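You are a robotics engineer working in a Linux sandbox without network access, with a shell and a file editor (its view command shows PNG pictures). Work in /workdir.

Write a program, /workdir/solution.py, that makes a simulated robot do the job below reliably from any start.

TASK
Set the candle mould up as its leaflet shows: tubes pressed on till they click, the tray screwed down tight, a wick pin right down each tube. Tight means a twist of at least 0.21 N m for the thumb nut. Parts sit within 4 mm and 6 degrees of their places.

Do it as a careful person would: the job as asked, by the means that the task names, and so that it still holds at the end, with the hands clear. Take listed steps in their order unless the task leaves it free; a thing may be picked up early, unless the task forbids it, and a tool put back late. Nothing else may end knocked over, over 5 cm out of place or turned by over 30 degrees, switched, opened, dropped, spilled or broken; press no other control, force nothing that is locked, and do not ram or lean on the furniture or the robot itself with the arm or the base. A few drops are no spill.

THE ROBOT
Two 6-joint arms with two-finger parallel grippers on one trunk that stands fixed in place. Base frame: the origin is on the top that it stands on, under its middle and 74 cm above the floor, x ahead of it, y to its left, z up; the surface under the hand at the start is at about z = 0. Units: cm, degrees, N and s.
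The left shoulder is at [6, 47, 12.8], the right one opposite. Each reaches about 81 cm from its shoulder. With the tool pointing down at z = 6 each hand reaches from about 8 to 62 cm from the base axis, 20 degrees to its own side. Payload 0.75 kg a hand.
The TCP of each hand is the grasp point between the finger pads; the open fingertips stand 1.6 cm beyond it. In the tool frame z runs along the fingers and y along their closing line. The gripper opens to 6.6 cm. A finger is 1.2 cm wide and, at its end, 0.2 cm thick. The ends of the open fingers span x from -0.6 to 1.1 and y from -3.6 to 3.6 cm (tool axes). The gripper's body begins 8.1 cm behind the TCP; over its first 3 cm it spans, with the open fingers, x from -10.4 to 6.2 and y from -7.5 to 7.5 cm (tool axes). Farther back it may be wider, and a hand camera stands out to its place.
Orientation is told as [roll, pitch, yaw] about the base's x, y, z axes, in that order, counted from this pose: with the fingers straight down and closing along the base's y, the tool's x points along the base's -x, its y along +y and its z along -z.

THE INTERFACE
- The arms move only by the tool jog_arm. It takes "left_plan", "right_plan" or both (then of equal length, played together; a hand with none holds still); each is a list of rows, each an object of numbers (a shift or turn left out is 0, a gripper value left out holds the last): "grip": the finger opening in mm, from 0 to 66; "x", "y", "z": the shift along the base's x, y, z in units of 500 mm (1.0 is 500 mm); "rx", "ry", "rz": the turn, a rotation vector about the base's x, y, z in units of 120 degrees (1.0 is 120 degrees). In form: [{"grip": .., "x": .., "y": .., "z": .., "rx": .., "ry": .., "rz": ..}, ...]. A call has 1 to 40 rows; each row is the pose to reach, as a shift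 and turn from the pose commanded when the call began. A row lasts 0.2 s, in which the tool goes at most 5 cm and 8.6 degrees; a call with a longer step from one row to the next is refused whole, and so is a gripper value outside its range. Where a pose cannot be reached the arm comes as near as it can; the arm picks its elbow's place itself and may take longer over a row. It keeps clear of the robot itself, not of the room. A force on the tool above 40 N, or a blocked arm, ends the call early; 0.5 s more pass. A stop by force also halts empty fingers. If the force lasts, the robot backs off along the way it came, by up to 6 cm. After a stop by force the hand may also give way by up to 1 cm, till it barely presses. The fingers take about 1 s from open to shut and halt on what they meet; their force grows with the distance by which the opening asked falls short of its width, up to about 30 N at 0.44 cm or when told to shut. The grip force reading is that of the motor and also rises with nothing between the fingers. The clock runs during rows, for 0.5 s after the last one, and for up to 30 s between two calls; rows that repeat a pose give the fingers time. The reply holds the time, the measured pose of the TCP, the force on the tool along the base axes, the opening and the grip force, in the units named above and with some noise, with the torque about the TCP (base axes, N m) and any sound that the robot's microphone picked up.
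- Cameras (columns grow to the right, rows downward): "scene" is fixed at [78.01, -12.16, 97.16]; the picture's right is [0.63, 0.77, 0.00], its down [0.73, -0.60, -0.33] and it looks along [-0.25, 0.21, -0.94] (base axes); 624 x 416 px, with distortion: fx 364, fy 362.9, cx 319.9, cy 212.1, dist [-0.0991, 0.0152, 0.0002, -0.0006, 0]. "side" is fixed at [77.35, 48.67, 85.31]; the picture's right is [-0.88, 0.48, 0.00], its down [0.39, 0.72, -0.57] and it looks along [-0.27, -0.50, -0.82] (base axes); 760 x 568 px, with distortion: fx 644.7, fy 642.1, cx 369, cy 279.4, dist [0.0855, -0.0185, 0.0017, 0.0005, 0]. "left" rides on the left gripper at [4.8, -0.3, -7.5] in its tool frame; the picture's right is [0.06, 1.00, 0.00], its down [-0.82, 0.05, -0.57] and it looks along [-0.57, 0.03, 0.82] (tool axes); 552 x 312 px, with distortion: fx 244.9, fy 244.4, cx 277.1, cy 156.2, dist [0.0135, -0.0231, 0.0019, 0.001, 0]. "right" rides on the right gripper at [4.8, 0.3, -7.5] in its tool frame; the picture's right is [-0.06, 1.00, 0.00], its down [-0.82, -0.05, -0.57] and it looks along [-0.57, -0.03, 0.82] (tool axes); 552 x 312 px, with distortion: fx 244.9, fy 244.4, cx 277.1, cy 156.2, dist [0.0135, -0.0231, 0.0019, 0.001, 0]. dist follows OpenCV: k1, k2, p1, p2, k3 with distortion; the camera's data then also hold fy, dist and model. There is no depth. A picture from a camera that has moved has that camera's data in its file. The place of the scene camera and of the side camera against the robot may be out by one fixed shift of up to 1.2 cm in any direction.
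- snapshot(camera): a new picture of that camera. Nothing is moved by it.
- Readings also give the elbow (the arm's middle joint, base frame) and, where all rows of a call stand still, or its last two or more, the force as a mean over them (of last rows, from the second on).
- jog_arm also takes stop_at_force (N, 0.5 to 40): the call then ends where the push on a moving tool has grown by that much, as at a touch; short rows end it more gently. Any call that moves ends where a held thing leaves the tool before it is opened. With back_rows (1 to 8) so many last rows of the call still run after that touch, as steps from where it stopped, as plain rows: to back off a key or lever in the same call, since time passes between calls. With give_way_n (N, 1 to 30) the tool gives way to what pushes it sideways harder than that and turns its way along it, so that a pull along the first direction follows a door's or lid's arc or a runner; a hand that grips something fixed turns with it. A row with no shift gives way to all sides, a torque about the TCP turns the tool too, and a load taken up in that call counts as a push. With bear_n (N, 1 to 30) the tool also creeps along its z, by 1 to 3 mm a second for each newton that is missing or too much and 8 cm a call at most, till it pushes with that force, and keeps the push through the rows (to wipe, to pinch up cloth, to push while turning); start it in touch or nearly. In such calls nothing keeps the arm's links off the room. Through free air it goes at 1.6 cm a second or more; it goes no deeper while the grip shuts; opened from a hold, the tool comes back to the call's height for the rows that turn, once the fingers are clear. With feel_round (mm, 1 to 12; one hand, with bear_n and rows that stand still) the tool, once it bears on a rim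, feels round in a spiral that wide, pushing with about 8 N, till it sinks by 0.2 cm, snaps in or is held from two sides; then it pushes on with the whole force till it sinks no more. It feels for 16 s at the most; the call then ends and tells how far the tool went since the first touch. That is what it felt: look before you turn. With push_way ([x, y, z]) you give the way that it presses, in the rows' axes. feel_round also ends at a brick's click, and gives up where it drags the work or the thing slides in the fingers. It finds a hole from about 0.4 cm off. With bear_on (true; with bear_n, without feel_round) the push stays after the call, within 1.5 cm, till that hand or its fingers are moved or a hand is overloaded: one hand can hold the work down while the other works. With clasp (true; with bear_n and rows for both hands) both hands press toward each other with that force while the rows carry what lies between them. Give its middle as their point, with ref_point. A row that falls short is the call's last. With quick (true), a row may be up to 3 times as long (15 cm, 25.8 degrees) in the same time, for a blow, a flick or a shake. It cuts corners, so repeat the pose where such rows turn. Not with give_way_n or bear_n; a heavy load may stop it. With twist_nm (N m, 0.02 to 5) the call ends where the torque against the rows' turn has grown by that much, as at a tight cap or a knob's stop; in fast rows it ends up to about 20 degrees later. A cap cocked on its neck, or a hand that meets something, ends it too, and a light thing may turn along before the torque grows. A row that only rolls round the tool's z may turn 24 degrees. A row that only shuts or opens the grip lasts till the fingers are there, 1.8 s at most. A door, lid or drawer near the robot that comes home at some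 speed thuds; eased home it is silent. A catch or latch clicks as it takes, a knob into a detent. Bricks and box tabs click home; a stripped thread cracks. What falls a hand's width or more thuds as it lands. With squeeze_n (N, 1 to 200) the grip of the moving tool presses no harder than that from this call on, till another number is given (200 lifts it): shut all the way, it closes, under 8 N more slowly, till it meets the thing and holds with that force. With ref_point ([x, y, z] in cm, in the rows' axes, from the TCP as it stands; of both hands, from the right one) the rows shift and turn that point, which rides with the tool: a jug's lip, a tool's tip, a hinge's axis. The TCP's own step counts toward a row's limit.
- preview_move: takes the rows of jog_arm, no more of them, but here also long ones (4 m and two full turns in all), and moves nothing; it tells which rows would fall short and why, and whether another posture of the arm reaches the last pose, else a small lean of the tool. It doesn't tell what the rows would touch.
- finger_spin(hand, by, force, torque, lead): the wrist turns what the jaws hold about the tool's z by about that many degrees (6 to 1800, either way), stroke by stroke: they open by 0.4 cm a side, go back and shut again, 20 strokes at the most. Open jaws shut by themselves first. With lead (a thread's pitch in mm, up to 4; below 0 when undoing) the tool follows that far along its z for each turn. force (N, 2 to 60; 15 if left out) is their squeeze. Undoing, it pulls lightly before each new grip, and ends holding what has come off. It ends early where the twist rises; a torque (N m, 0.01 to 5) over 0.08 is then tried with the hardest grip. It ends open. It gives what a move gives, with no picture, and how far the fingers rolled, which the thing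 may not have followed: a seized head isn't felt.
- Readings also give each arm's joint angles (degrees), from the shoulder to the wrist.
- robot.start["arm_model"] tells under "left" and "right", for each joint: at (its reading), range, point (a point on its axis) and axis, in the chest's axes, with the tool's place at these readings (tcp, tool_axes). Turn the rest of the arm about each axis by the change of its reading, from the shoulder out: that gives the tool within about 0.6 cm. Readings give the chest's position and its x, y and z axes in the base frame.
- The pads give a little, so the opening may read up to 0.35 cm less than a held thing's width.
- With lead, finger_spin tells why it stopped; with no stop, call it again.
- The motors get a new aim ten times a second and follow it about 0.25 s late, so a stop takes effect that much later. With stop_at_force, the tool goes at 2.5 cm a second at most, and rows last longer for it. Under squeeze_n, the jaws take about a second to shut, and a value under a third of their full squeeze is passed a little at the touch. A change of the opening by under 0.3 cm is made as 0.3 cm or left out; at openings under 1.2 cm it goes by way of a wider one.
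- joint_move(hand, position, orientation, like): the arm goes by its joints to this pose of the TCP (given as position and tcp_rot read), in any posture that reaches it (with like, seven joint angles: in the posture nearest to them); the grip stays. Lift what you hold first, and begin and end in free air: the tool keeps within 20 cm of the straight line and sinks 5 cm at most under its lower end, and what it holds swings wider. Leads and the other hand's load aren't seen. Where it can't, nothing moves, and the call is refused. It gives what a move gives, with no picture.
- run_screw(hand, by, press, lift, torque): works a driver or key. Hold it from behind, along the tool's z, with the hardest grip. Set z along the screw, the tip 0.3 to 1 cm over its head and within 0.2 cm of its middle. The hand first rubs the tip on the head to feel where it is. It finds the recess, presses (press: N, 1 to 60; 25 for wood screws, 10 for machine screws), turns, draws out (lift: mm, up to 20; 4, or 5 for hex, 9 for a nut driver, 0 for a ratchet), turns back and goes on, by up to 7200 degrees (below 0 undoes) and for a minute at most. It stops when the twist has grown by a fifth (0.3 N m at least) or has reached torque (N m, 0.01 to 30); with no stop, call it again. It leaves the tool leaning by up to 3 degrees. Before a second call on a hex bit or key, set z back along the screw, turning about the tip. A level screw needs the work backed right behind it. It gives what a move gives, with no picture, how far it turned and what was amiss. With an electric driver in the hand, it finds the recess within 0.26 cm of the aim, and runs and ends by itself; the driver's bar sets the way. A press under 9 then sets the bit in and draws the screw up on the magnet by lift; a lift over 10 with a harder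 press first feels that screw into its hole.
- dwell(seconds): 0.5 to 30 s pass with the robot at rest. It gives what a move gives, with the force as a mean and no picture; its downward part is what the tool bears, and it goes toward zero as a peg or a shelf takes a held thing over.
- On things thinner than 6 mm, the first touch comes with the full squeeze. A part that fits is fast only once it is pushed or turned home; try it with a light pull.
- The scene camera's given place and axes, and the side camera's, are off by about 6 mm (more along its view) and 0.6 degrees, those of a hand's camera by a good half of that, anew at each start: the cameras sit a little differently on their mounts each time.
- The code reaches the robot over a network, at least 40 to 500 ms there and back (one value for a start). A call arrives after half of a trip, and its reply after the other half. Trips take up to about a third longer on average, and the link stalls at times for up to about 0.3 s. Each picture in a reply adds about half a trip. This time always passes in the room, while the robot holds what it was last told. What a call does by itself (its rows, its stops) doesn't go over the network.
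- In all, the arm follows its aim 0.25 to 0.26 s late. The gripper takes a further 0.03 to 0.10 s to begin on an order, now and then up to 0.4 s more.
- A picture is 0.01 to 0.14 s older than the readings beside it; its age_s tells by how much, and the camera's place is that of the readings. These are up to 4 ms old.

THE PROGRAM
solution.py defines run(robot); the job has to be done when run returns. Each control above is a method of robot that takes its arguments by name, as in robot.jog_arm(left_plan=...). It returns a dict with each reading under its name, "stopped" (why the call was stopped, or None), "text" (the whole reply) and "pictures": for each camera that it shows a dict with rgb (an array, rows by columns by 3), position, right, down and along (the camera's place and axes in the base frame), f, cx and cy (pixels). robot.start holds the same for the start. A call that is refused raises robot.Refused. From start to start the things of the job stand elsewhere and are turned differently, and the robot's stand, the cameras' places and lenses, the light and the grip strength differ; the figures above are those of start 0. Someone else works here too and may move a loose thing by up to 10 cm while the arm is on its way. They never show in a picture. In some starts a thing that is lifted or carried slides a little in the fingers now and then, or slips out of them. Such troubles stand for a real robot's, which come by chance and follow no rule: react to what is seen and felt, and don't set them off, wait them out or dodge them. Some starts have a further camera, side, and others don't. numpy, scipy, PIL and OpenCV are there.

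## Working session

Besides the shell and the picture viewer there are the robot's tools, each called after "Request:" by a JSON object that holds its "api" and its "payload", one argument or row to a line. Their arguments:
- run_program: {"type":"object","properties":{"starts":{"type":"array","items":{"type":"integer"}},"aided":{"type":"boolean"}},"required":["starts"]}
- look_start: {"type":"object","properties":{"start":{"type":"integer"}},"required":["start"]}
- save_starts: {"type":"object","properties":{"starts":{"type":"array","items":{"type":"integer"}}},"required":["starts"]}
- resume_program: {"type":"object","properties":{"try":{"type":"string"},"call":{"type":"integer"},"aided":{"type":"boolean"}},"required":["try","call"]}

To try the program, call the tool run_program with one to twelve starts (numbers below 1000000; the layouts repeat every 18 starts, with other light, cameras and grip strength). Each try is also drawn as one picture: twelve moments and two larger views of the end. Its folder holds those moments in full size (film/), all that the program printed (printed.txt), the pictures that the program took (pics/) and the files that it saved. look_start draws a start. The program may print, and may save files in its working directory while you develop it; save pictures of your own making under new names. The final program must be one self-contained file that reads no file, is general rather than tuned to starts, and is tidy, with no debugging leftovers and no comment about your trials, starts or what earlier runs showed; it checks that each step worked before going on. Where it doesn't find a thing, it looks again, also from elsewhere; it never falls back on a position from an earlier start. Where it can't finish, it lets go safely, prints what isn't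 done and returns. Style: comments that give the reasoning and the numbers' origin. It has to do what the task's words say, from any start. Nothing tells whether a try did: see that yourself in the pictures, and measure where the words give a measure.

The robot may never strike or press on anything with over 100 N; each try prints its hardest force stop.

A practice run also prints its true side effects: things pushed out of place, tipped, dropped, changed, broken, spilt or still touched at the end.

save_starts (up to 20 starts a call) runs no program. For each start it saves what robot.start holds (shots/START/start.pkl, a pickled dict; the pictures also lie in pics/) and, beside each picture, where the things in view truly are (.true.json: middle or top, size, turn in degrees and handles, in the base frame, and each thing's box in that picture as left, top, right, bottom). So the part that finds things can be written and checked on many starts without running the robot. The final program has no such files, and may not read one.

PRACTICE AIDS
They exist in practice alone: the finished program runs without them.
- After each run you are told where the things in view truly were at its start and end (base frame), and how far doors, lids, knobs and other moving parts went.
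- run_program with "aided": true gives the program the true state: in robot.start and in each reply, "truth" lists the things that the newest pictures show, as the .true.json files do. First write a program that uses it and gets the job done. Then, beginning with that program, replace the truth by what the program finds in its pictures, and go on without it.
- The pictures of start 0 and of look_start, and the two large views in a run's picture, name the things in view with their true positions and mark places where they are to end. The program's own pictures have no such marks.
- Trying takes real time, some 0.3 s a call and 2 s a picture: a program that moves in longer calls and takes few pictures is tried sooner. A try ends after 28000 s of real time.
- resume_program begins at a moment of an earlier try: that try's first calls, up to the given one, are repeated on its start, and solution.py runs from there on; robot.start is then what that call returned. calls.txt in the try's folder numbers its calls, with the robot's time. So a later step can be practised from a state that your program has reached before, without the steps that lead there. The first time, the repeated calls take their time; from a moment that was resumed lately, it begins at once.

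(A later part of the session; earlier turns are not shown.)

```bash
cd /workdir; cat src/a_*.py src/b_*.py
```

```text
"""Set the candle mould up: tubes, tray, thumb nuts, wick pins, in the leaflet's order."""
import collections
import contextlib
import copy
import functools
import itertools
import math

import cv2
import numpy as np
from scipy.linalg import block_diag
from scipy.spatial.distance import cdist
from scipy.spatial.transform import Rotation

# ---------------------------------------------------------------------------------------------
# Geometry. Lengths are in cm, angles in degrees, poses are 4x4 matrices. Small corrections are
# 6-vectors: a shift, then a rotation vector in radians.
# ---------------------------------------------------------------------------------------------
UP = np.array([0.0, 0.0, 1.0])
DEG = math.pi / 180


def rot_x(a):
    c, s = math.cos(a * DEG), math.sin(a * DEG)
    return np.array([[1, 0, 0], [0, c, -s], [0, s, c]])


def rot_y(a):
    c, s = math.cos(a * DEG), math.sin(a * DEG)
    return np.array([[c, 0, s], [0, 1, 0], [-s, 0, c]])


def rot_z(a):
    c, s = math.cos(a * DEG), math.sin(a * DEG)
    return np.array([[c, -s, 0], [s, c, 0], [0, 0, 1]])


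def turn(vector):
    return cv2.Rodrigues(np.array(vector, float))[0]


def turn_vector(rotation):
    return Rotation.from_matrix(rotation).as_rotvec()


def pose(rotation=None, place=(0, 0, 0)):
    m = np.eye(4)
    m[:3, 3] = place
    if rotation is not None:
        m[:3, :3] = rotation
    return m


def inverse(m):
    return pose(m[:3, :3].T, -m[:3, :3].T @ m[:3, 3])


def apply(m, points):
    return np.asarray(points, float) @ m[:3, :3].T + m[:3, 3]


def shifted(m, by):
    return pose(m[:3, :3], m[:3, 3] + by)


def nudge(v):
    return pose(turn(v[3:]), v[:3])


def norm(v):
    return float(np.linalg.norm(v))


def unit(v):
    return np.asarray(v, float) / max(norm(v), 1e-9)


def heading(v):
    return math.degrees(math.atan2(v[1], v[0]))


def wrap(a):
    return (a + 180) % 360 - 180


def angle_between(a, b):
    return math.degrees(math.acos(np.clip(unit(a) @ unit(b), -1, 1)))


def swing(a, b):
    """The smallest rotation that takes direction a to direction b."""
    return turn(unit(np.cross(a, b)) * angle_between(a, b) * DEG)


def blend(a, b, t):
    """The pose a fraction t of the straight way from a to b."""
    by = turn(turn_vector(b[:3, :3] @ a[:3, :3].T) * t)
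    return pose(by @ a[:3, :3], a[:3, 3] + t * (b[:3, 3] - a[:3, 3]))


def apart(a, b):
    """Distance and angle between two poses."""
    cosine = (np.trace(a[:3, :3].T @ b[:3, :3]) - 1) / 2
    return norm(a[:3, 3] - b[:3, 3]), math.degrees(math.acos(np.clip(cosine, -1, 1)))


def twists(m):
    """6x6: what a small correction in frame m does, as a shift and turn about the origin."""
    r = m[:3, :3]
    return np.block([[r, np.cross(m[:3, 3], r.T).T], [np.zeros((3, 3)), r]])


# ---------------------------------------------------------------------------------------------
# Kinematics. The lengths are those of robot.start["arm_model"] with all joints wound back to
# zero; the third of its seven joints has no travel and is left out.
# ---------------------------------------------------------------------------------------------
DOWN = np.diag([-1.0, 1.0, -1.0])  # the tool's axes at roll, pitch, yaw = 0
UPPER_ARM = np.array([5.955, 0.0, 30.0])
FOREARM, WRIST_TO_TCP = 30.0, 19.97
REAL_JOINTS = [0, 1, 3, 4, 5, 6]


def leaning(azimuth, tilt, roll=0):
    """Tool axes with the fingers `tilt` off straight down, toward `azimuth`. At roll 0 the
    camera is on the lower side and looks outward, at roll 180 it is on top and looks down."""
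    return rot_z(azimuth) @ rot_y(-tilt) @ DOWN @ rot_z(roll)


class Kinematics:
    def __init__(self, model, chest):
        self.shoulder = np.array(chest) + model["point"][1]
        self.sense = round(model["axis"][0][2])  # the left arm's rolling joints are mirrored
        self.limits = np.array(model["range"])[REAL_JOINTS]

    def links(self, q):
        """The tool's pose, the elbow, the wrist and the six joints' axes."""
        waist = rot_z(self.sense * q[0])
        upper = waist @ rot_y(q[1])
        fore = upper @ rot_y(q[2])
        rolled = fore @ rot_z(self.sense * q[3])
        tool = rolled @ rot_y(q[4]) @ rot_z(self.sense * q[5])
        elbow = self.shoulder + upper @ UPPER_ARM
        wrist = elbow + fore[:, 2] * FOREARM
        axes = (self.sense * UP, waist[:, 1], waist[:, 1], self.sense * fore[:, 2], rolled[:, 1],
                self.sense * tool[:, 2])
        return pose(tool, wrist + tool[:, 2] * WRIST_TO_TCP), elbow, wrist, axes

    def forward(self, q):
        return self.links(q)[0]

    def joint_twists(self, q):
        """6x6: the shift and turn about the origin for a radian of each joint."""
        _, elbow, wrist, axes = self.links(q)
        points = np.array([self.shoulder, self.shoulder, elbow, wrist, wrist, wrist])
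        return np.vstack([np.cross(points, axes).T, np.transpose(axes)])

    def joints(self, m):
        """The joints for a pose, limits aside, or None if it is too far. The elbow is always up
        and the wrist bent forward: so the answer is unique and no path crosses a singularity."""
        w = m[:3, 3] - m[:3, 2] * WRIST_TO_TCP - self.shoulder
        upper, crook = math.hypot(UPPER_ARM[0], UPPER_ARM[2]), heading(UPPER_ARM[::-2])
        cosine = (w @ w - upper ** 2 - FOREARM ** 2) / (2 * upper * FOREARM)
        if abs(cosine) > 1:
            return None
        bend = math.acos(cosine)
        rise = (math.atan2(math.hypot(w[0], w[1]), w[2])
                - math.atan2(FOREARM * math.sin(bend), upper + FOREARM * cosine))
        waist, shoulder, elbow = heading(w), rise / DEG - crook, bend / DEG + crook
        n = (rot_z(waist) @ rot_y(shoulder + elbow)).T @ m[:3, :3]
        pitch, s = math.acos(max(-1, min(1, n[2, 2]))) / DEG, self.sense
        return np.array([s * waist, shoulder, elbow, s * heading(n[:, 2]), pitch,
                         s * heading((-n[2, 0], n[2, 1]))])

    def leeway(self, q):
        """Degrees to the nearest joint limit, the stretched elbow (at 11) or the straight wrist."""
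        return min((q - self.limits[:, 0]).min(), (self.limits[:, 1] - q).min(), q[2] - 16, q[4] - 10)


# ---------------------------------------------------------------------------------------------
# Shapes: boxes and upright cylinders. They serve three ends: the edges that a picture should
# show, what hides them, and what the arms have to keep clear of.
# ---------------------------------------------------------------------------------------------
class Shape:
    STEP = 0.4  # between the points along an edge: 3 to 10 pixels in a hand camera

    def __init__(self, paint=None, spots=(), bore=0.0):
        self.paint, self.spots = paint, np.reshape(spots, (-1, 3))  # points that have that colour
        self.bore = bore  # the radius of the hole through its cylinder
        self.points, self.steps = np.zeros((0, 3)), np.zeros((0, 3))
        self.boxes, self.cylinders, self.outlined = [], [], []

    def _add(self, points, steps):
        self.points, self.steps = np.vstack([self.points, points]), np.vstack([self.steps, steps])

    def line(self, a, b, step=STEP):
        a, b = np.array(a, float), np.array(b, float)
        n = max(1, round(norm(b - a) / step))
        self._add(a + (np.arange(n)[:, None] + 0.5) / n * (b - a), np.tile((b - a) / n, (n, 1)))

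    def ring(self, x, y, z, radius):
        n = max(10, round(2 * math.pi * radius / 0.3))
        a = np.arange(n) * 2 * math.pi / n
        out = np.c_[np.cos(a), np.sin(a), 0 * a] * radius
        self._add(out + (x, y, z), np.cross(UP, out) * 2 * math.pi / n)

    def outline(self, x0, x1, y0, y1, z):
        corners = [(x0, y0, z), (x1, y0, z), (x1, y1, z), (x0, y1, z)]
        for a, b in zip(corners, corners[1:] + corners[:1]):
            self.line(a, b)

    def box(self, low, high, edges=True):
        self.boxes.append((np.array(low, float), np.array(high, float)))
        if edges:  # but not the lower ones, which shadows blur
            self.outline(low[0], high[0], low[1], high[1], high[2])
            for x, y in itertools.product((low[0], high[0]), (low[1], high[1])):
                self.line((x, y, low[2]), (x, y, high[2]))

    def cylinder(self, x, y, z0, z1, radius, top_radius=None, rims=(True, True)):
        top_radius = top_radius or radius
        self.cylinders.append((x, y, z0, z1, min(radius, top_radius)))
        self.outlined.append((x, y, z0, z1, radius, top_radius))
        for wanted, z, r in zip(rims, (z0, z1), (radius, top_radius)):
            if wanted:
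                self.ring(x, y, z, r)

    def edges(self, eye):
        """Points on the edges and the steps along them; a cylinder's outline follows the eye."""
        points, steps = [self.points], [self.steps]
        for x, y, z0, z1, r0, r1 in self.outlined:
            toward = math.atan2(eye[1] - y, eye[0] - x)
            aside = math.acos(r0 / max(r0, math.hypot(eye[0] - x, eye[1] - y)))
            n = max(2, round((z1 - z0) / 0.3))
            t = (np.arange(n) + 0.5) / n
            r = r0 + (r1 - r0) * t
            for a in (toward + aside, toward - aside):
                points.append(np.c_[x + r * math.cos(a), y + r * math.sin(a), z0 + (z1 - z0) * t])
                steps.append(np.tile(UP * (z1 - z0) / n, (n, 1)))
        return np.vstack(points), np.vstack(steps)

    def hides(self, points, eye, grow):
        """Which points lie behind the shape, grown by `grow`, as seen from the eye."""
        d = eye - points
        d[np.abs(d) < 1e-9] = 1e-9
        hidden = np.zeros(len(points), bool)
        for low, high in self.boxes:
            rim = np.maximum(grow, (low - high) / 4)
            a, b = (low - rim - points) / d, (high + rim - points) / d
            hidden |= np.minimum(a, b).max(1).clip(0) < np.maximum(a, b).min(1).clip(None, 1)
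        flat = (d[:, :2] ** 2).sum(1)
        for x, y, z0, z1, r in self.cylinders:
            o = points[:, :2] - (x, y)
            middle = -(o * d[:, :2]).sum(1) / flat
            half, free = (np.sqrt((middle ** 2 - ((o * o).sum(1) - radius ** 2) / flat).clip(0))
                          for radius in (r + grow, max(0, self.bore - grow) * (self.bore > 0)))
            a, b = (z0 - grow - points[:, 2]) / d[:, 2], (z1 + grow - points[:, 2]) / d[:, 2]
            enters = np.maximum(middle - half, np.minimum(a, b)).clip(0)
            leaves = np.minimum(middle + half, np.maximum(a, b)).clip(None, 1)
            hidden |= (enters < leaves) & ((enters < middle - free) | (leaves > middle + free))
        return hidden

    def distance(self, points):
        """From each point to the shape; below 0 inside."""
        best = np.full(len(points), np.inf)
        gaps = [np.abs(points - (low + high) / 2) - (high - low) / 2 for low, high in self.boxes]
        gaps += [np.c_[np.hypot(points[:, 0] - x, points[:, 1] - y) - r,
                       np.abs(points[:, 2] - (z0 + z1) / 2) - (z1 - z0) / 2]
                 for x, y, z0, z1, r in self.cylinders]
        for gap in gaps:
            outside = np.sqrt((gap.clip(0) ** 2).sum(1))
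            best = np.minimum(best, outside + gap.max(1).clip(None, 0))
        return best

    def balls(self):
        """The shape as rows of x, y, z, radius, for when it is carried."""
        rows = [np.c_[self.points[::3], np.full(len(self.points[::3]), 0.05)]]
        for x, y, z0, z1, r in self.cylinders:
            rows += [[x, y, z, r] for z in np.arange(z0 + r, z1 - r, max(r, 0.8))]
        return np.vstack(rows)

    def bounds(self):
        """The middle and radius of a ball that holds the shape."""
        ends = [c for box in self.boxes for c in box]
        for x, y, z0, z1, r in self.cylinders:
            ends += [(x - r, y - r, z0), (x + r, y + r, z1)]
        low, high = np.min(ends or self.points, 0), np.max(ends or self.points, 0)
        return (low + high) / 2, norm(high - low) / 2


# The parts' sizes, measured by fitting these shapes to close pictures from the hand cameras.
# Long parts lie along their x; z is up and starts at the underside, but at a tube's middle.
PLATE_TOP, PLUG_TOP, POST_TOP, STUD_TOP = 1.4, 2.5, 11.0, 13.1
POST_X, STUD_RADIUS = 13.1, 0.39
THREAD_TOP, THREAD_END, PITCH = 12.2, 11.4, 0.125  # for a nut's underside; above, the stud is plain
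SEATS = ((-7.86, "slim"), (-2.83, "stout"), (2.83, "stout"), (7.86, "slim"))
TUBE_RADIUS = {"slim": 1.4, "stout": 2.05}
TUBE_LENGTH, TUBE_WALL, TUBE_TOP = 9.5, 0.22, 11.15  # the top, once it has clicked home
TRAY_FLOOR, TRAY_WALL, TRAY_HEIGHT, TRAY_WIDTH = 0.12, 0.2, 1.6, 5.4
NUT_RADIUS, NUT_HEIGHT = 1.5, 1.6
PIN_LENGTH, PIN_HEAD, PIN_HEAD_RADIUS = 11.9, 2.4, 0.64
BOARD_TOP, PEG_TOP, BLOCK_TOP = 0.9, 2.5, 5.4
PEGS = ((4.5, -4.5, "stout"), (-4.5, 4.5, "stout"), (4.5, 4.5, "slim"), (-4.5, -4.5, "slim"))
PIN_HOLES = [(x, 4.5) for x in (-6.6, -2.2, 2.2, 6.6)]
LEAFLET_LEAN, LEAFLET_WIDTH, LEAFLET_HEIGHT = 30.0, 42.2, 30.9


def grid(xs, ys, zs):
    return np.array(list(itertools.product(xs, ys, zs)), float)


def around(radius, zs):
    return np.array([rot_z(a + 97 * z) @ (radius, 0, z) for z in zs for a in range(0, 360, 45)])


def foot_shape():
    s = Shape("green", grid(np.linspace(-13, 13, 9), (-2.7, 2.7), [PLATE_TOP]))
    s.box((-14.5, -3.5, 0), (14.5, 3.5, PLATE_TOP))
    for x in (-POST_X, POST_X):
        s.cylinder(x, 0, PLATE_TOP, POST_TOP, 0.7)
        s.cylinder(x, 0, POST_TOP, STUD_TOP, STUD_RADIUS, rims=(False, True))
    for x, kind in SEATS:
        s.cylinder(x, 0, PLATE_TOP, PLUG_TOP, TUBE_RADIUS[kind] - 0.3, TUBE_RADIUS[kind] - 0.42)
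    return s


def tube_shape(kind):
    s = Shape("steel", around(TUBE_RADIUS[kind], np.linspace(-4, 4, 6)), TUBE_RADIUS[kind] - TUBE_WALL)
    s.cylinder(0, 0, -TUBE_LENGTH / 2, TUBE_LENGTH / 2, TUBE_RADIUS[kind])
    for z in (-TUBE_LENGTH / 2, TUBE_LENGTH / 2):
        s.ring(0, 0, z, s.bore)
    return s


def tray_shape():
    s, w = Shape("copper", grid(np.linspace(-14, 14, 12), (-1.9, 1.9), [TRAY_FLOOR])), TRAY_WIDTH / 2
    s.box((-14.6, -w, 0), (14.6, w, TRAY_FLOOR), edges=False)
    s.outline(-14.6, 14.6, -w, w, TRAY_FLOOR / 2)
    s.outline(-10.03, 10.03, 0.04 - w, w - 0.04, TRAY_HEIGHT)
    for side in (-1, 1):
        s.box((-10.07, side * (w - 0.06) - 0.06, 0), (10.07, side * (w - 0.06) + 0.06, TRAY_HEIGHT), False)
        s.box((side * 10.01 - 0.06, -w, 0), (side * 10.01 + 0.06, w, TRAY_HEIGHT), False)
        s.ring(side * POST_X, 0, TRAY_FLOOR, 0.48)
        for x, kind in SEATS:
            y, radius = (1.19, 0.6) if kind == "stout" else (0.81, 0.3)
            s.ring(x, side * y, TRAY_FLOOR, radius)
    for x, _ in SEATS:
        s.ring(x, 0, TRAY_FLOOR, 0.2)
    return s


def nut_shape():
    s = Shape("brass", np.r_[around(0.95, (-NUT_HEIGHT / 2, NUT_HEIGHT / 2)), around(NUT_RADIUS, [0])], 0.4)
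    s.cylinder(0, 0, -NUT_HEIGHT / 2, NUT_HEIGHT / 2, NUT_RADIUS)
    for z in (-NUT_HEIGHT / 2, NUT_HEIGHT / 2):
        s.ring(0, 0, z, s.bore)
    return s


def pin_shape():
    s = Shape("black", around(PIN_HEAD_RADIUS, (PIN_LENGTH - 0.6, PIN_LENGTH - 1.5)))
    neck, chamfer = PIN_LENGTH - PIN_HEAD, 0.22
    s.cylinder(0, 0, 0, neck, 0.14, rims=(False, False))
    s.cylinder(0, 0, neck, PIN_LENGTH, PIN_HEAD_RADIUS - chamfer / 2)
    s.outlined.pop()  # its ends are narrower than its outline
    s.cylinder(0, 0, neck + chamfer, PIN_LENGTH - chamfer, PIN_HEAD_RADIUS)
    return s


def tube_board_shape():
    s = Shape("slate", grid((-7.5, -2, 2, 7.5), (-7.5, -2, 2, 7.5), [BOARD_TOP]))
    s.box((-8.5, -8.5, 0), (8.5, 8.5, BOARD_TOP))
    for x, y, kind in PEGS:
        s.cylinder(x, y, BOARD_TOP, PEG_TOP, TUBE_RADIUS[kind] - 0.4)
    return s


def pin_board_shape():
    s = Shape("slate", grid((-8, -3, 3, 8), (-7, -4, -1, 2, 7), [BOARD_TOP]))
    s.box((-9, -8, 0), (9, 8, BOARD_TOP))
    s.box((-8.4, 3, BOARD_TOP), (8.4, 6, BLOCK_TOP))
    return s


def leaflet_shape():
    """The sheet in its own x-z plane, its lower edge on x; the prop lies behind it, at +y."""
    s, w = Shape("paper", grid(np.linspace(-20, 20, 7), [0], np.linspace(1.5, 30, 5))), LEAFLET_WIDTH / 2
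    s.box((-w, 0, 0), (w, 0.01, LEAFLET_HEIGHT), edges=False)
    corners = [(-w, 0, 0.65), (w, 0, 0.65), (w, 0, LEAFLET_HEIGHT), (-w, 0, LEAFLET_HEIGHT)]
    for a, b in zip(corners, corners[1:] + corners[:1]):
        s.line(a, b, step=1)
    return s


OPEN = 6.6
# The hand as balls (x, y, z, radius) in the tool's frame, from the sizes given for the gripper
# and from side views of it. A finger's y counts outward from its gripping face.
FINGER_BALLS = np.array(
    [(x, 0.15, 1.45, 0.15) for x in (-0.05, 0.4, 0.8)]
    + [(x, 0.3, 0.6, 0.3) for x in (-0.2, 0.3, 0.85)]
    + [(-0.4, 0.6, -0.6, 0.55), (0.9, 0.6, -0.6, 0.55), (-0.7, 1, -2, 0.85), (1, 1, -2, 0.85),
       (-0.9, 1.45, -3.7, 1.2), (1.4, 1.45, -3.7, 1.2), (-1.2, 1.9, -5.8, 1.6), (1.5, 1.9, -5.8, 1.6)])
BODY_BALLS = np.array(
    [(x, y, -9.1, 1.4) for x in (-1, 1) for y in np.linspace(-6.4, 6.4, 7)]  # the rail
    + [(x, y, z, 1.8) for x, z in ((-8.9, -11.1), (-6.8, -12.1)) for y in (-1.1, 1.1)]  # housing
    + [(4.8, 0, -8.9, 1.5), (-4, 0, -13, 1.6)]  # the camera; the housing's bracket
    + [(-0.5, 0, -12.5, 3.3), (0, 0, -16, 3.4), (0, 0, -20, 3.8)])  # motor and wrist


def hand_balls(opening):
    finger = FINGER_BALLS + (0, opening / 2, 0, 0)
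    return np.vstack([finger, finger * (1, -1, 1, 1), BODY_BALLS])


def fingers_shape():
    """The edges of the open fingers that their own camera sees: tip, inner and outer outline."""
    s = Shape()
    for side in (-1, 1):
        for a, b in (((0.85, 0.01, 1.61), (0.2, 0, 1.6)), ((-0.2, 0.02, 1.37), (-2.05, 0.54, -3.68)),
                     ((0.92, 0.3, 1.35), (1.72, 2.06, -2.67))):
            s.line(*(np.array([a, b]) + (0, OPEN / 2, 0)) * (1, side, 1), step=0.15)
    return s


def finger_outlines(opening):
    """Corners of the convex pieces that each finger covers in its own hand's picture."""
    tip = [(0.9, 0, 1.6), (-0.14, 0, 1.55), (0.9, 0.25, 1.55), (1.85, 2.3, -3.2), (-2.6, 0.55, -5.7)]
    body = [(2.25, 0.9, -3.6), (2.25, 8, -3.6), (-2.6, 0.55, -5.7), (-2.6, 8, -5.7)]
    return [(np.array(piece) + (0, opening / 2, 0)) * (1, side, 1) for side in (-1, 1) for piece in (tip, body)]
```

```bash
cd /workdir; cat src/c_*.py
```

```text
# ---------------------------------------------------------------------------------------------
# What is known, and how well. The arms, the cameras and the things form a tree of frames, and
# one Kalman filter holds the doubt about all of them. So a picture of a known thing corrects
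# the arm that took it, and the place of a held part against its seat is known far better than
# either of them is in the base frame.
# ---------------------------------------------------------------------------------------------
def doubt(shift, angle):
    """Six standard deviations from cm and degrees, each one number or three."""
    return np.r_[np.broadcast_to(shift, 3), np.broadcast_to(angle, 3) * DEG]


class Belief:
    def __init__(self):
        self.cov, self.members = np.zeros((0, 0)), []

    def enrol(self, member, doubts):
        self.members.append(member)
        self.cov = block_diag(self.cov, np.diag(np.square(doubts)))
        return slice(len(self.cov) - len(doubts), len(self.cov))

    def correct(self, delta):
        for member in self.members:
            member.correct(delta[member.span])

    def learn(self, rows, miss, doubts):
        """Take in a measurement: these rows times the unknowns should change by `miss`."""
        reach = self.cov @ rows.T
        gain = reach @ np.linalg.inv(rows @ reach + np.diag(np.square(doubts)))
        self.correct(gain @ miss)
        self.cov = self.cov - gain @ reach.T

    def save(self):
        return self.cov.copy(), [member.state for member in self.members]

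    def restore(self, saved):
        self.cov = saved[0].copy()
        for member, state in zip(self.members, saved[1]):
            member.state = state


class Frame:
    """A pose that rides with its parent; `state` is the pose in the parent's frame."""

    def __init__(self, belief, state, doubts, parent=None):
        self.belief, self.state, self.parent = belief, state, parent
        self.span = belief.enrol(self, doubts)

    @property
    def pose(self):
        return self.parent.pose @ self.state if self.parent else self.state

    @property
    def place(self):
        return self.pose[:3, 3]

    def correct(self, delta):
        self.state = self.state @ nudge(delta)

    def since(self, state):
        """The correction that leads from an earlier state to the present one."""
        by = inverse(state) @ self.state
        return np.r_[by[:3, 3], turn_vector(by[:3, :3])]

    def jacobian(self):
        """The shift and turn about the origin for a unit of each of the filter's unknowns."""
        j = self.parent.jacobian() if self.parent else np.zeros((6, len(self.belief.cov)))
        j[:, self.span] += twists(self.pose)
        return j

    def shifts(self, at, against=None):
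        """The same for a point that rides with this frame, as seen from another frame."""
        return twists(pose(place=-at))[:3] @ (self.jacobian() - (against.jacobian() if against else 0))

    def loosen(self, doubts, axes=np.eye(3), pivot=None):
        """Add doubt, given along these axes and about this point, since the frame may have moved."""
        spread = twists(inverse(self.pose) @ pose(axes, self.place if pivot is None else pivot)) * doubts
        self.belief.cov[self.span, self.span] += spread @ spread.T

    def relabel(self, by):
        """Swap its axes for others, in which it looks the same."""
        cov, change = self.belief.cov, twists(inverse(by))
        cov[self.span] = change @ cov[self.span]
        cov[:, self.span] = cov[:, self.span] @ change.T
        self.state = self.state @ by

    def put(self, m, doubts, parent=None, axes=np.eye(3)):
        """Start afresh from this pose in the base frame."""
        self.parent, self.state = parent, inverse(parent.pose) @ m if parent else m
        self.belief.cov[self.span, :] = self.belief.cov[:, self.span] = 0
        self.loosen(doubts, axes)


class Thing(Frame):
    def __init__(self, belief, name, shape, kind=None):
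        super().__init__(belief, np.eye(4), np.zeros(6))
        self.name, self.shape, self.kind, self.found = name, shape, kind, False
        self.middle, self.radius = shape.bounds()

    def put(self, m, doubts, parent=None, axes=np.eye(3)):
        super().put(m, doubts, parent, axes)
        self.found = True

    def loosen(self, doubts, axes=np.eye(3), pivot=None):
        super().loosen(doubts, axes, pivot)
        if self.name in ("tube", "nut", "pin"):  # no picture tells a round thing's spin, so it is left alone
            self.belief.cov[self.span.stop - 1, :] = self.belief.cov[:, self.span.stop - 1] = 0

    def lose(self):
        """It keeps its last place, as a hint where to look."""
        self.put(self.pose, np.zeros(6))
        self.found = False


# ---------------------------------------------------------------------------------------------
# Pictures, and the fitting of shapes' edges to them.
# ---------------------------------------------------------------------------------------------
def given_pose(picture):
    """A camera's pose as its picture tells it: x is the picture's right, y its down."""
    axes = np.transpose([picture["right"], picture["down"], picture["along"]])
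    return pose(Rotation.from_matrix(axes).as_matrix(), picture["position"])


# Colours as log(red/green), log(blue/green) and log(green), each less that of the table's wood in
# the same picture, which takes out the light and the cast. They run from shade to glare.
PAINTS = {
    "wood": [(0.0, 0.0, -0.4), (0.0, 0.01, 0.1)],
    "slate": [(-0.3, 0.39, -0.8), (-0.3, 0.42, -0.3)],
    "green": [(-0.35, 0.2, -0.85), (-0.37, 0.25, -0.4)],
    "paper": [(-0.16, 0.28, -0.3), (-0.17, 0.32, 0.25)],
    "steel": [(-0.06, 0.12, -0.7), (-0.13, 0.23, -0.3), (-0.19, 0.33, 0.15), (-0.25, 0.42, 0.5)],
    "copper": [(0.36, -0.22, -0.9), (0.29, -0.14, -0.3), (0.22, -0.12, 0.05), (0.06, 0.0, 0.25)],
    "brass": [(0.13, -0.48, -0.9), (0.06, -0.32, -0.2), (-0.04, -0.24, 0.2), (-0.2, -0.05, 0.42)],
    "black": [(-0.16, 0.3, -1.9), (-0.16, 0.3, -0.85)]}


class View:
    WAYS = 8  # edge directions that are told apart

    def __init__(self, picture, camera):
        self.camera, self.pose, self.rgb = camera, camera.pose, np.asarray(picture["rgb"])
        self.smooth = cv2.GaussianBlur(self.rgb.astype(np.float32), (0, 0), 0.7)
        self.size = np.array(self.rgb.shape[1::-1])
        self.focal = np.array([picture["f"], picture.get("fy", picture["f"])], float)
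        self.centre = np.array([picture["cx"], picture["cy"]], float)
        self.lens = np.array(picture.get("dist", np.zeros(5)), float)
        self.covered = np.zeros(self.rgb.shape[:2], np.uint8)  # by the camera's own fingers
        self.blind, self.explained = self.covered.copy(), self.covered.copy()
        self.hiders, self.balls = [], np.zeros((0, 4))  # things as they stood; the arms
        self._gaps, self._nearness, self._paints = {}, {}, {}

    @property
    def eye(self):
        return self.pose[:3, 3]

    def project(self, points):
        """Pixels of points in the base frame; far outside the picture, the lens model is cut off."""
        c = (np.asarray(points, float) - self.eye) @ self.pose[:3, :3]
        x, y = np.moveaxis((c[..., :2] / c[..., 2:].clip(0.01)).clip(-1.5, 1.5), -1, 0)
        k1, k2, p1, p2, k3 = self.lens
        r = x * x + y * y
        bend = 1 + r.clip(0, 2) * (k1 + r.clip(0, 2) * (k2 + r.clip(0, 2) * k3))
        return self.centre + self.focal * np.stack(
            [x * bend + 2 * p1 * x * y + p2 * (r + 2 * x * x),
             y * bend + 2 * p2 * x * y + p1 * (r + 2 * y * y)], -1)

    def shows(self, points, but=None, hiders=True):
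        """Which points are in the picture and not behind a finger, an arm or a thing."""
        uv = self.project(points)
        ok = ((uv > 4) & (uv < self.size - 5)).all(1) & ((points - self.eye) @ self.pose[:3, 2] > 2)
        ok[ok] = self.covered[uv[ok, 1].astype(int), uv[ok, 0].astype(int)] == 0
        if len(self.balls) and ok.any():
            rays, out = points[ok] - self.eye, self.balls[:, :3] - self.eye
            far = np.linalg.norm(rays, axis=1, keepdims=True)
            along = rays / far @ out.T
            inside = self.balls[:, 3] ** 2 - (out * out).sum(1) + along ** 2
            ok[ok] = ~((inside > 0) & (along > 0) & (along - np.sqrt(inside.clip(0)) < far)).any(1)
        for thing, back in self.hiders if hiders else ():
            if thing is not but and ok.any():
                ok[ok] = ~thing.shape.hides(apply(back, points[ok]), apply(back, self.eye), 0.03)
        return ok

    def way(self, normals):
        angle = np.arctan2(normals[..., 1], normals[..., 0])
        return np.round(angle * self.WAYS / math.pi).astype(int) % self.WAYS

    def likeness(self, paint):
        """For each pixel, how like that paint it is: 1 on its line of colours."""
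        if None not in self._paints:
            log = np.log(self.smooth + 8)
            colours = np.dstack([log[..., 0] - log[..., 1], log[..., 2] - log[..., 1], log[..., 1]])
            some = colours[::4, ::4].reshape(-1, 3)
            usual = (0.27, -0.5, 5.1)  # bare wood under middling light
            wood = some[(np.abs(some - usual) < (0.16, 0.17, 0.5)).all(1)]
            self._paints[None] = (colours - np.float32(np.median(wood, 0) if len(wood) > 200 else usual))
        if paint not in self._paints:
            scale, best = np.float32((0.06, 0.07, 0.18)), np.inf
            line = np.float32(PAINTS[paint]) / scale
            for a, b in zip(line, line[1:]):
                off = self._paints[None] / scale - a
                off -= (off @ (b - a) / ((b - a) @ (b - a))).clip(0, 1)[..., None] * (b - a)
                best = np.minimum(best, np.einsum("ijk,ijk->ij", off, off))
            self._paints[paint] = np.exp(-best / 2)
        return self._paints[paint]

    def painted(self, paint, uv):
        """The odds, 0 to 1, that these pixels have that paint and not that of what lies under."""
        if (paint,) not in self._paints:
            odds = self.likeness(paint) / (0.03 + sum(map(self.likeness, {paint, "wood", "slate"})))
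            odds[[0, -1]] = odds[:, [0, -1]] = 0
            self._paints[paint,] = odds
        u, v = np.moveaxis((uv + 0.5).astype(np.int32).clip(0, self.size - 1), -1, 0)
        return self._paints[paint,][v, u] * (self.blind[v, u] == 0)

    def relief(self, paint):
        """The picture in which edges are sought, as logarithms, so that shade doesn't weaken
        them. Steel has bright streaks that mimic an outline, so there hue counts far more."""
        shiny = paint == "steel"
        if shiny not in self._paints:
            log = np.log(self.smooth + 25)
            grey = log.mean(2, keepdims=True)
            self._paints[shiny] = 0.25 * grey + 2.5 * (log - grey) if shiny else log
        return self._paints[shiny]

    def gaps(self, paint):
        """For each edge direction, the distance from each pixel to an edge that runs so."""
        shiny = paint == "steel"
        if shiny not in self._gaps:
            dx, dy = (cv2.Sobel(self.relief(paint), cv2.CV_32F, *d, scale=1 / 8) for d in ((1, 0), (0, 1)))
            xx, yy, xy = (dx * dx).sum(2), (dy * dy).sum(2), (dx * dy).sum(2)
            angle = np.arctan2(2 * xy, xx - yy) / 2
            strength = 1000 * np.sqrt(np.hypot(xx - yy, 2 * xy))  # per mille a pixel
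            grain = float(np.clip(2.2 * np.median(strength), 20, 40))
            strength *= 1 - 0.7 * cv2.erode((2 * self.likeness("wood")).clip(0, 1), np.ones((5, 5)))
            edges = cv2.Canny((strength * np.cos(angle)).astype(np.int16),
                              (strength * np.sin(angle)).astype(np.int16),
                              grain, 2 * grain, L2gradient=True) > 0
            edges &= self.explained == 0
            gaps, half = [], self.WAYS / 2
            for k in range(self.WAYS):
                off = np.abs((angle * self.WAYS / math.pi - k + half) % self.WAYS - half)
                gaps.append(cv2.distanceTransform((~(edges & (off < 0.9))).astype(np.uint8), cv2.DIST_L2, 3))
            self._gaps[shiny] = np.minimum(gaps, 50)
        return self._gaps[shiny]

    def leftovers(self):
        """This view without the arms, and without the edges of things that are already found."""
        rest = copy.copy(self)
        rest.blind, rest.explained, rest._gaps, rest._nearness = self.covered.copy(), 0 * self.covered, {}, {}
        depths = (self.balls[:, :3] - self.eye) @ self.pose[:3, 2]
        for uv, ball, depth in zip(self.project(self.balls[:, :3]), self.balls, depths):
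            if depth > 5:
                cv2.circle(rest.blind, uv.astype(int).tolist(), int(self.focal[0] * ball[3] / depth), 1, -1)
        for thing, _ in self.hiders:
            trace = Trace(self, thing)
            half = trace.normals[:, ::-1] * (1, -1) * trace.lengths[:, None] / 2
            strokes = np.round(np.stack([trace.uv - half, trace.uv + half], 1)).astype(np.int32)
            cv2.polylines(rest.explained, list(strokes), False, 1, 2)
            if thing.name == "leaflet":  # it shows pictures of the very parts
                sheet = apply(thing.pose, grid(*np.linspace(*thing.shape.boxes[0], 16).T))
                sheet = sheet[(sheet - self.eye) @ self.pose[:3, 2] > 1]
                if len(sheet):
                    cv2.fillPoly(rest.blind, [cv2.convexHull(self.project(sheet).astype(np.int32))], 1)
        rest.explained |= rest.blind
        return rest

    def nearness(self, paint, blur, ways, uv):
        """About 1 on an edge of that direction and 0 on average, so clutter doesn't attract."""
        key = paint == "steel", blur
        if key not in self._nearness:
            near = np.exp(-0.5 * (self.gaps(paint) / blur) ** 2)
            wide = (int(6 * blur) + 9,) * 2
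            near = np.array([n - 0.7 * cv2.blur(n, wide) for n in near])
            near[:, [0, -1]] = near[:, :, [0, -1]] = 0  # for what lies outside the picture
            self._nearness[key] = near.ravel()
        u = (uv[..., 0] + 0.5).astype(np.int32).clip(0, self.size[0] - 1)
        v = (uv[..., 1] + 0.5).astype(np.int32).clip(0, self.size[1] - 1)
        return self._nearness[key][(ways * self.size[1] + v) * self.size[0] + u]

    def crossings(self, paint, uv, normals):
        """Offsets and contrasts of the four clearest edges within 5 pixels along each normal.
        These are taken from the plain picture, as logarithms would draw them to the dark side."""
        steps = np.arange(-6, 6.1, 0.5)
        profile = 0
        for aside in (-1, 0, 1):
            at = (uv + aside * normals[:, ::-1] * (1, -1))[:, None] + steps[:, None] * normals[:, None]
            profile = profile + cv2.remap(self.smooth, at.astype(np.float32), None, cv2.INTER_CUBIC,
                                          borderMode=cv2.BORDER_REPLICATE) / 3
        light = cv2.blur(profile, (9, 1))[:, 1:-1].clip(0) + 25
        change = profile[:, 2:] - profile[:, :-2]
        if paint == "steel":
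            change = 2 * change - 1.4 * light * (change / light).mean(2, keepdims=True)
        slope, light = np.linalg.norm(change, axis=2), light.mean(2)[:, 1:-1]
        a, b, c = slope[:, :-2], slope[:, 1:-1], slope[:, 2:]
        peak = (b > a) & (b >= c)
        offsets = steps[2:-2] + peak * 0.25 * (a - c) / (a - 2 * b + c).clip(None, -1e-6)
        contrast = peak * b / light
        best = np.argsort(-contrast, 1)[:, :4]
        return np.take_along_axis(offsets, best, 1), np.take_along_axis(contrast, best, 1)


class Trace:
    """The edges of a thing that a view should show, and how they move with the thing."""

    def __init__(self, view, thing, anywhere=None):
        m = thing.pose if anywhere is None else anywhere
        eye = apply(inverse(m), view.eye)
        points, steps = thing.shape.edges(eye)
        ok = ~thing.shape.hides(points, eye, -0.02)
        if anywhere is None:
            ok[ok] = view.shows(apply(m, points[ok]), but=thing)
        self.points = apply(m, points[ok])
        self.uv = view.project(self.points)
        along = 20 * (view.project(apply(m, points[ok] + steps[ok] / 20)) - self.uv)
        self.lengths = np.linalg.norm(along, axis=1).clip(1e-6)
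        self.normals = along[:, ::-1] * (1, -1) / self.lengths[:, None]
        self.weights = np.minimum(self.lengths / 3, 1)  # points under 3 pixels apart tell the same
        self.thing, self.view, self.weight, self.pose = thing, view, self.weights.sum(), m

    def spots(self):
        """Points on the thing that should have its colour, and points round it that shouldn't."""
        shape, back = self.thing.shape, inverse(self.pose)
        eye = apply(back, self.view.eye)
        points, steps = (p[::len(self.points) // 40 + 1] for p in shape.edges(eye))
        aside = np.cross(steps, points - eye)
        off = 0.2 + 1.5 * norm(eye) / self.view.focal[0]  # beyond the blur of the outline
        aside *= off / np.linalg.norm(aside, axis=1, keepdims=True).clip(1e-9)
        halo = np.vstack([points + aside, points - aside])
        halo = halo[~shape.hides(2 * halo - eye, eye, off / 2)]
        return apply(self.pose, shape.spots[~shape.hides(shape.spots, eye, -0.05)]), apply(self.pose, halo)

    def colour(self):
        """How well the thing's colour fills its outline and ends there, 0 to 1."""
        inside, outside = (self.view.painted(self.thing.shape.paint, self.view.project(
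            spots[self.view.shows(spots, but=self.thing)])) for spots in self.spots())
        return max(0.0, (inside.sum() + 0.3) / (len(inside) + 1) - outside.sum() / (len(outside) + 1))

    def motion(self):
        """N x 2 x 6: pixels for a shift and turn about the origin."""
        by_shift = np.stack([(self.view.project(self.points + e) - self.uv) * 100
                             for e in np.eye(3) / 100], -1)
        return np.concatenate([by_shift, np.cross(self.points[:, None], by_shift)], -1)

    def support(self):
        """The share of the edges that the picture has within a pixel; chance gives about 0.15."""
        if self.weight < 3:
            return 0.0
        at = self.view.way(self.normals), *np.round(self.uv.T[::-1]).astype(int)
        there = self.view.gaps(self.thing.shape.paint)[at]
        return float(self.weights @ (there < 1.2) / self.weight)


def gather(view, things):
    view.pose = view.camera.pose
    view.hiders = [(thing, inverse(thing.pose)) for thing, _ in view.hiders]
    traces = [t for t in (Trace(view, thing) for thing in things) if t.weight >= 6]
    camera = view.camera.jacobian()
    return traces, np.vstack([t.thing.jacobian() - camera for t in traces] or [camera[:0]])


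def search(belief, view, things, within):
    """Draw guesses from the doubt and anneal them onto the edges, so that the fit that follows
    starts within a pixel or two. Tells by how many pixels the edges were moved."""
    traces, jacobian = gather(view, things)
    if not traces:
        return 0.0
    values, vectors = np.linalg.eigh(jacobian @ belief.cov @ jacobian.T)
    values = values.clip(1e-12)
    root = vectors * np.sqrt(values)
    moves = np.concatenate([t.motion() @ root[6 * k:6 * k + 6] for k, t in enumerate(traces)])
    uv, normals, weights = (np.concatenate([getattr(t, name) for t in traces])
                            for name in ("uv", "normals", "weights"))
    total, thin = weights.sum(), slice(None, None, len(uv) // 300 + 1)
    moves, uv, normals, weights = moves[thin], uv[thin], normals[thin], weights[thin] / weights[thin].sum()
    across = np.einsum("ni,nik->nk", normals * np.sqrt(weights)[:, None], moves)
    _, pixels, modes = np.linalg.svd(across, full_matrices=False)
    pixels, modes = pixels[pixels > 0.3][:8], modes[pixels > 0.3][:8]
    if not len(pixels) or pixels[0] < 0.8:
        return 0.0
    most = within * view.focal[0] / norm(traces[0].points.mean(0) - view.eye)
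    pixels, modes = np.minimum(pixels, most), modes * np.minimum(1, most / pixels)[:, None]
    moves = (moves @ modes.T).reshape(-1, len(modes)).T.astype(np.float32)
    ways, gain = view.way(normals), min(60.0, 0.7 * total)
    random = np.random.default_rng(len(uv))
    guesses = random.standard_normal((1600 if pixels[0] > 3 else 400, len(modes))) * 1.3
    guesses[0] = 0
    for blur in [b for b in (5, 2.5, 2.5) if b < pixels[0]] + [1.2, 1.2]:
        at = uv.astype(np.float32) + (guesses.astype(np.float32) @ moves).reshape(len(guesses), -1, 2)
        score = gain * view.nearness(traces[0].thing.shape.paint, blur, ways, at) @ weights - (guesses ** 2).sum(1) / 2
        best = guesses[np.argsort(-score)[:25]]
        scatter = random.standard_normal((500, len(modes))) * np.minimum(0.5, 0.5 * blur / pixels)
        guesses = np.vstack([best, np.tile(best, (20, 1)) + scatter])
    belief.correct(belief.cov @ jacobian.T @ (vectors / np.sqrt(values)) @ modes.T @ best[0])
    return norm(best[0] * pixels)


def refine(belief, view, things, before):
    """One step of the iterated filter from `before`, the state that the doubt is about. Each
    edge point picks among the picture's edges by contrast and nearness, ever more strictly."""
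    traces, jacobian = gather(view, things)
    if not traces:
        return belief.cov
    so_far = np.zeros(len(belief.cov))
    for member, state in zip(belief.members, before):
        so_far[member.span] = member.since(state)
    rows = [np.einsum("ni,nik->nk", t.normals, t.motion()) for t in traces]
    found = [view.crossings(t.thing.shape.paint, t.uv, t.normals) for t in traces]
    reach = belief.cov @ jacobian.T
    spread, now = jacobian @ reach, jacobian @ so_far
    # A shape's sizes and the edges' own bias make all points of a thing err together.
    common = block_diag(*[(lambda s: s @ s.T)(twists(pose(place=t.points.mean(0))) * doubt(
        0.008 + 0.0005 * norm(t.points.mean(0) - view.eye), 0.06)) for t in traces])
    step = np.zeros(len(jacobian))
    for strict in (2.0, 1.5, 1.2, 1.0, 0.8, 0.8):
        blocks, pulls = [], []
        for k, (trace, row, (offsets, contrast)) in enumerate(zip(traces, rows, found)):
            miss = offsets - (row @ step[6 * k:6 * k + 6])[:, None]
            liking = contrast.clip(0, 0.2) * np.exp(-0.5 * (miss / strict) ** 2)
            pick = np.arange(len(miss)), liking.argmax(1)
            weight = (trace.weights * liking[pick] ** 2 / (liking[pick] + 0.04) / (liking.sum(1) + 1e-9)
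                      / (1 + (miss[pick] / strict) ** 2) / 0.6 ** 2)
            blocks.append(row.T @ (row * weight[:, None]))
            pulls.append(row.T @ (weight * offsets[pick]))
        information = block_diag(*blocks)
        damping = np.linalg.inv(np.eye(len(step)) + information @ (spread + common))
        pull = damping @ (np.concatenate(pulls) + information @ now)
        step = (spread + common) @ pull - now
    belief.correct(reach @ pull - so_far)
    cov = belief.cov - reach @ damping @ information @ reach.T
    return (cov + cov.T) / 2


def fit(belief, view, things, least=0.3, within=4.0):
    """Correct the belief by these things' edges. Tells each thing's support, None for one that
    is out of sight. A thing with less than `least` isn't where it was thought to be, and
    is left out. It is looked for about `within` cm at most."""
    before, verdict = belief.save(), dict.fromkeys(things)
    while things:
        if search(belief, view, things, within) > 12:  # so far, the edges' motion isn't linear
            search(belief, view, things, within)
        refine(belief, view, things, before[1])
        cov = refine(belief, view, things, before[1])
        seen = {t.thing: t.support() for t in gather(view, things)[0]}
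        verdict.update(seen)
        if seen and min(seen.values()) >= least:
            belief.cov = cov
            break
        belief.restore(before)
        things = [thing for thing in seen if thing is not min(seen, key=seen.get)]
    gather(view, [])
    return verdict
```

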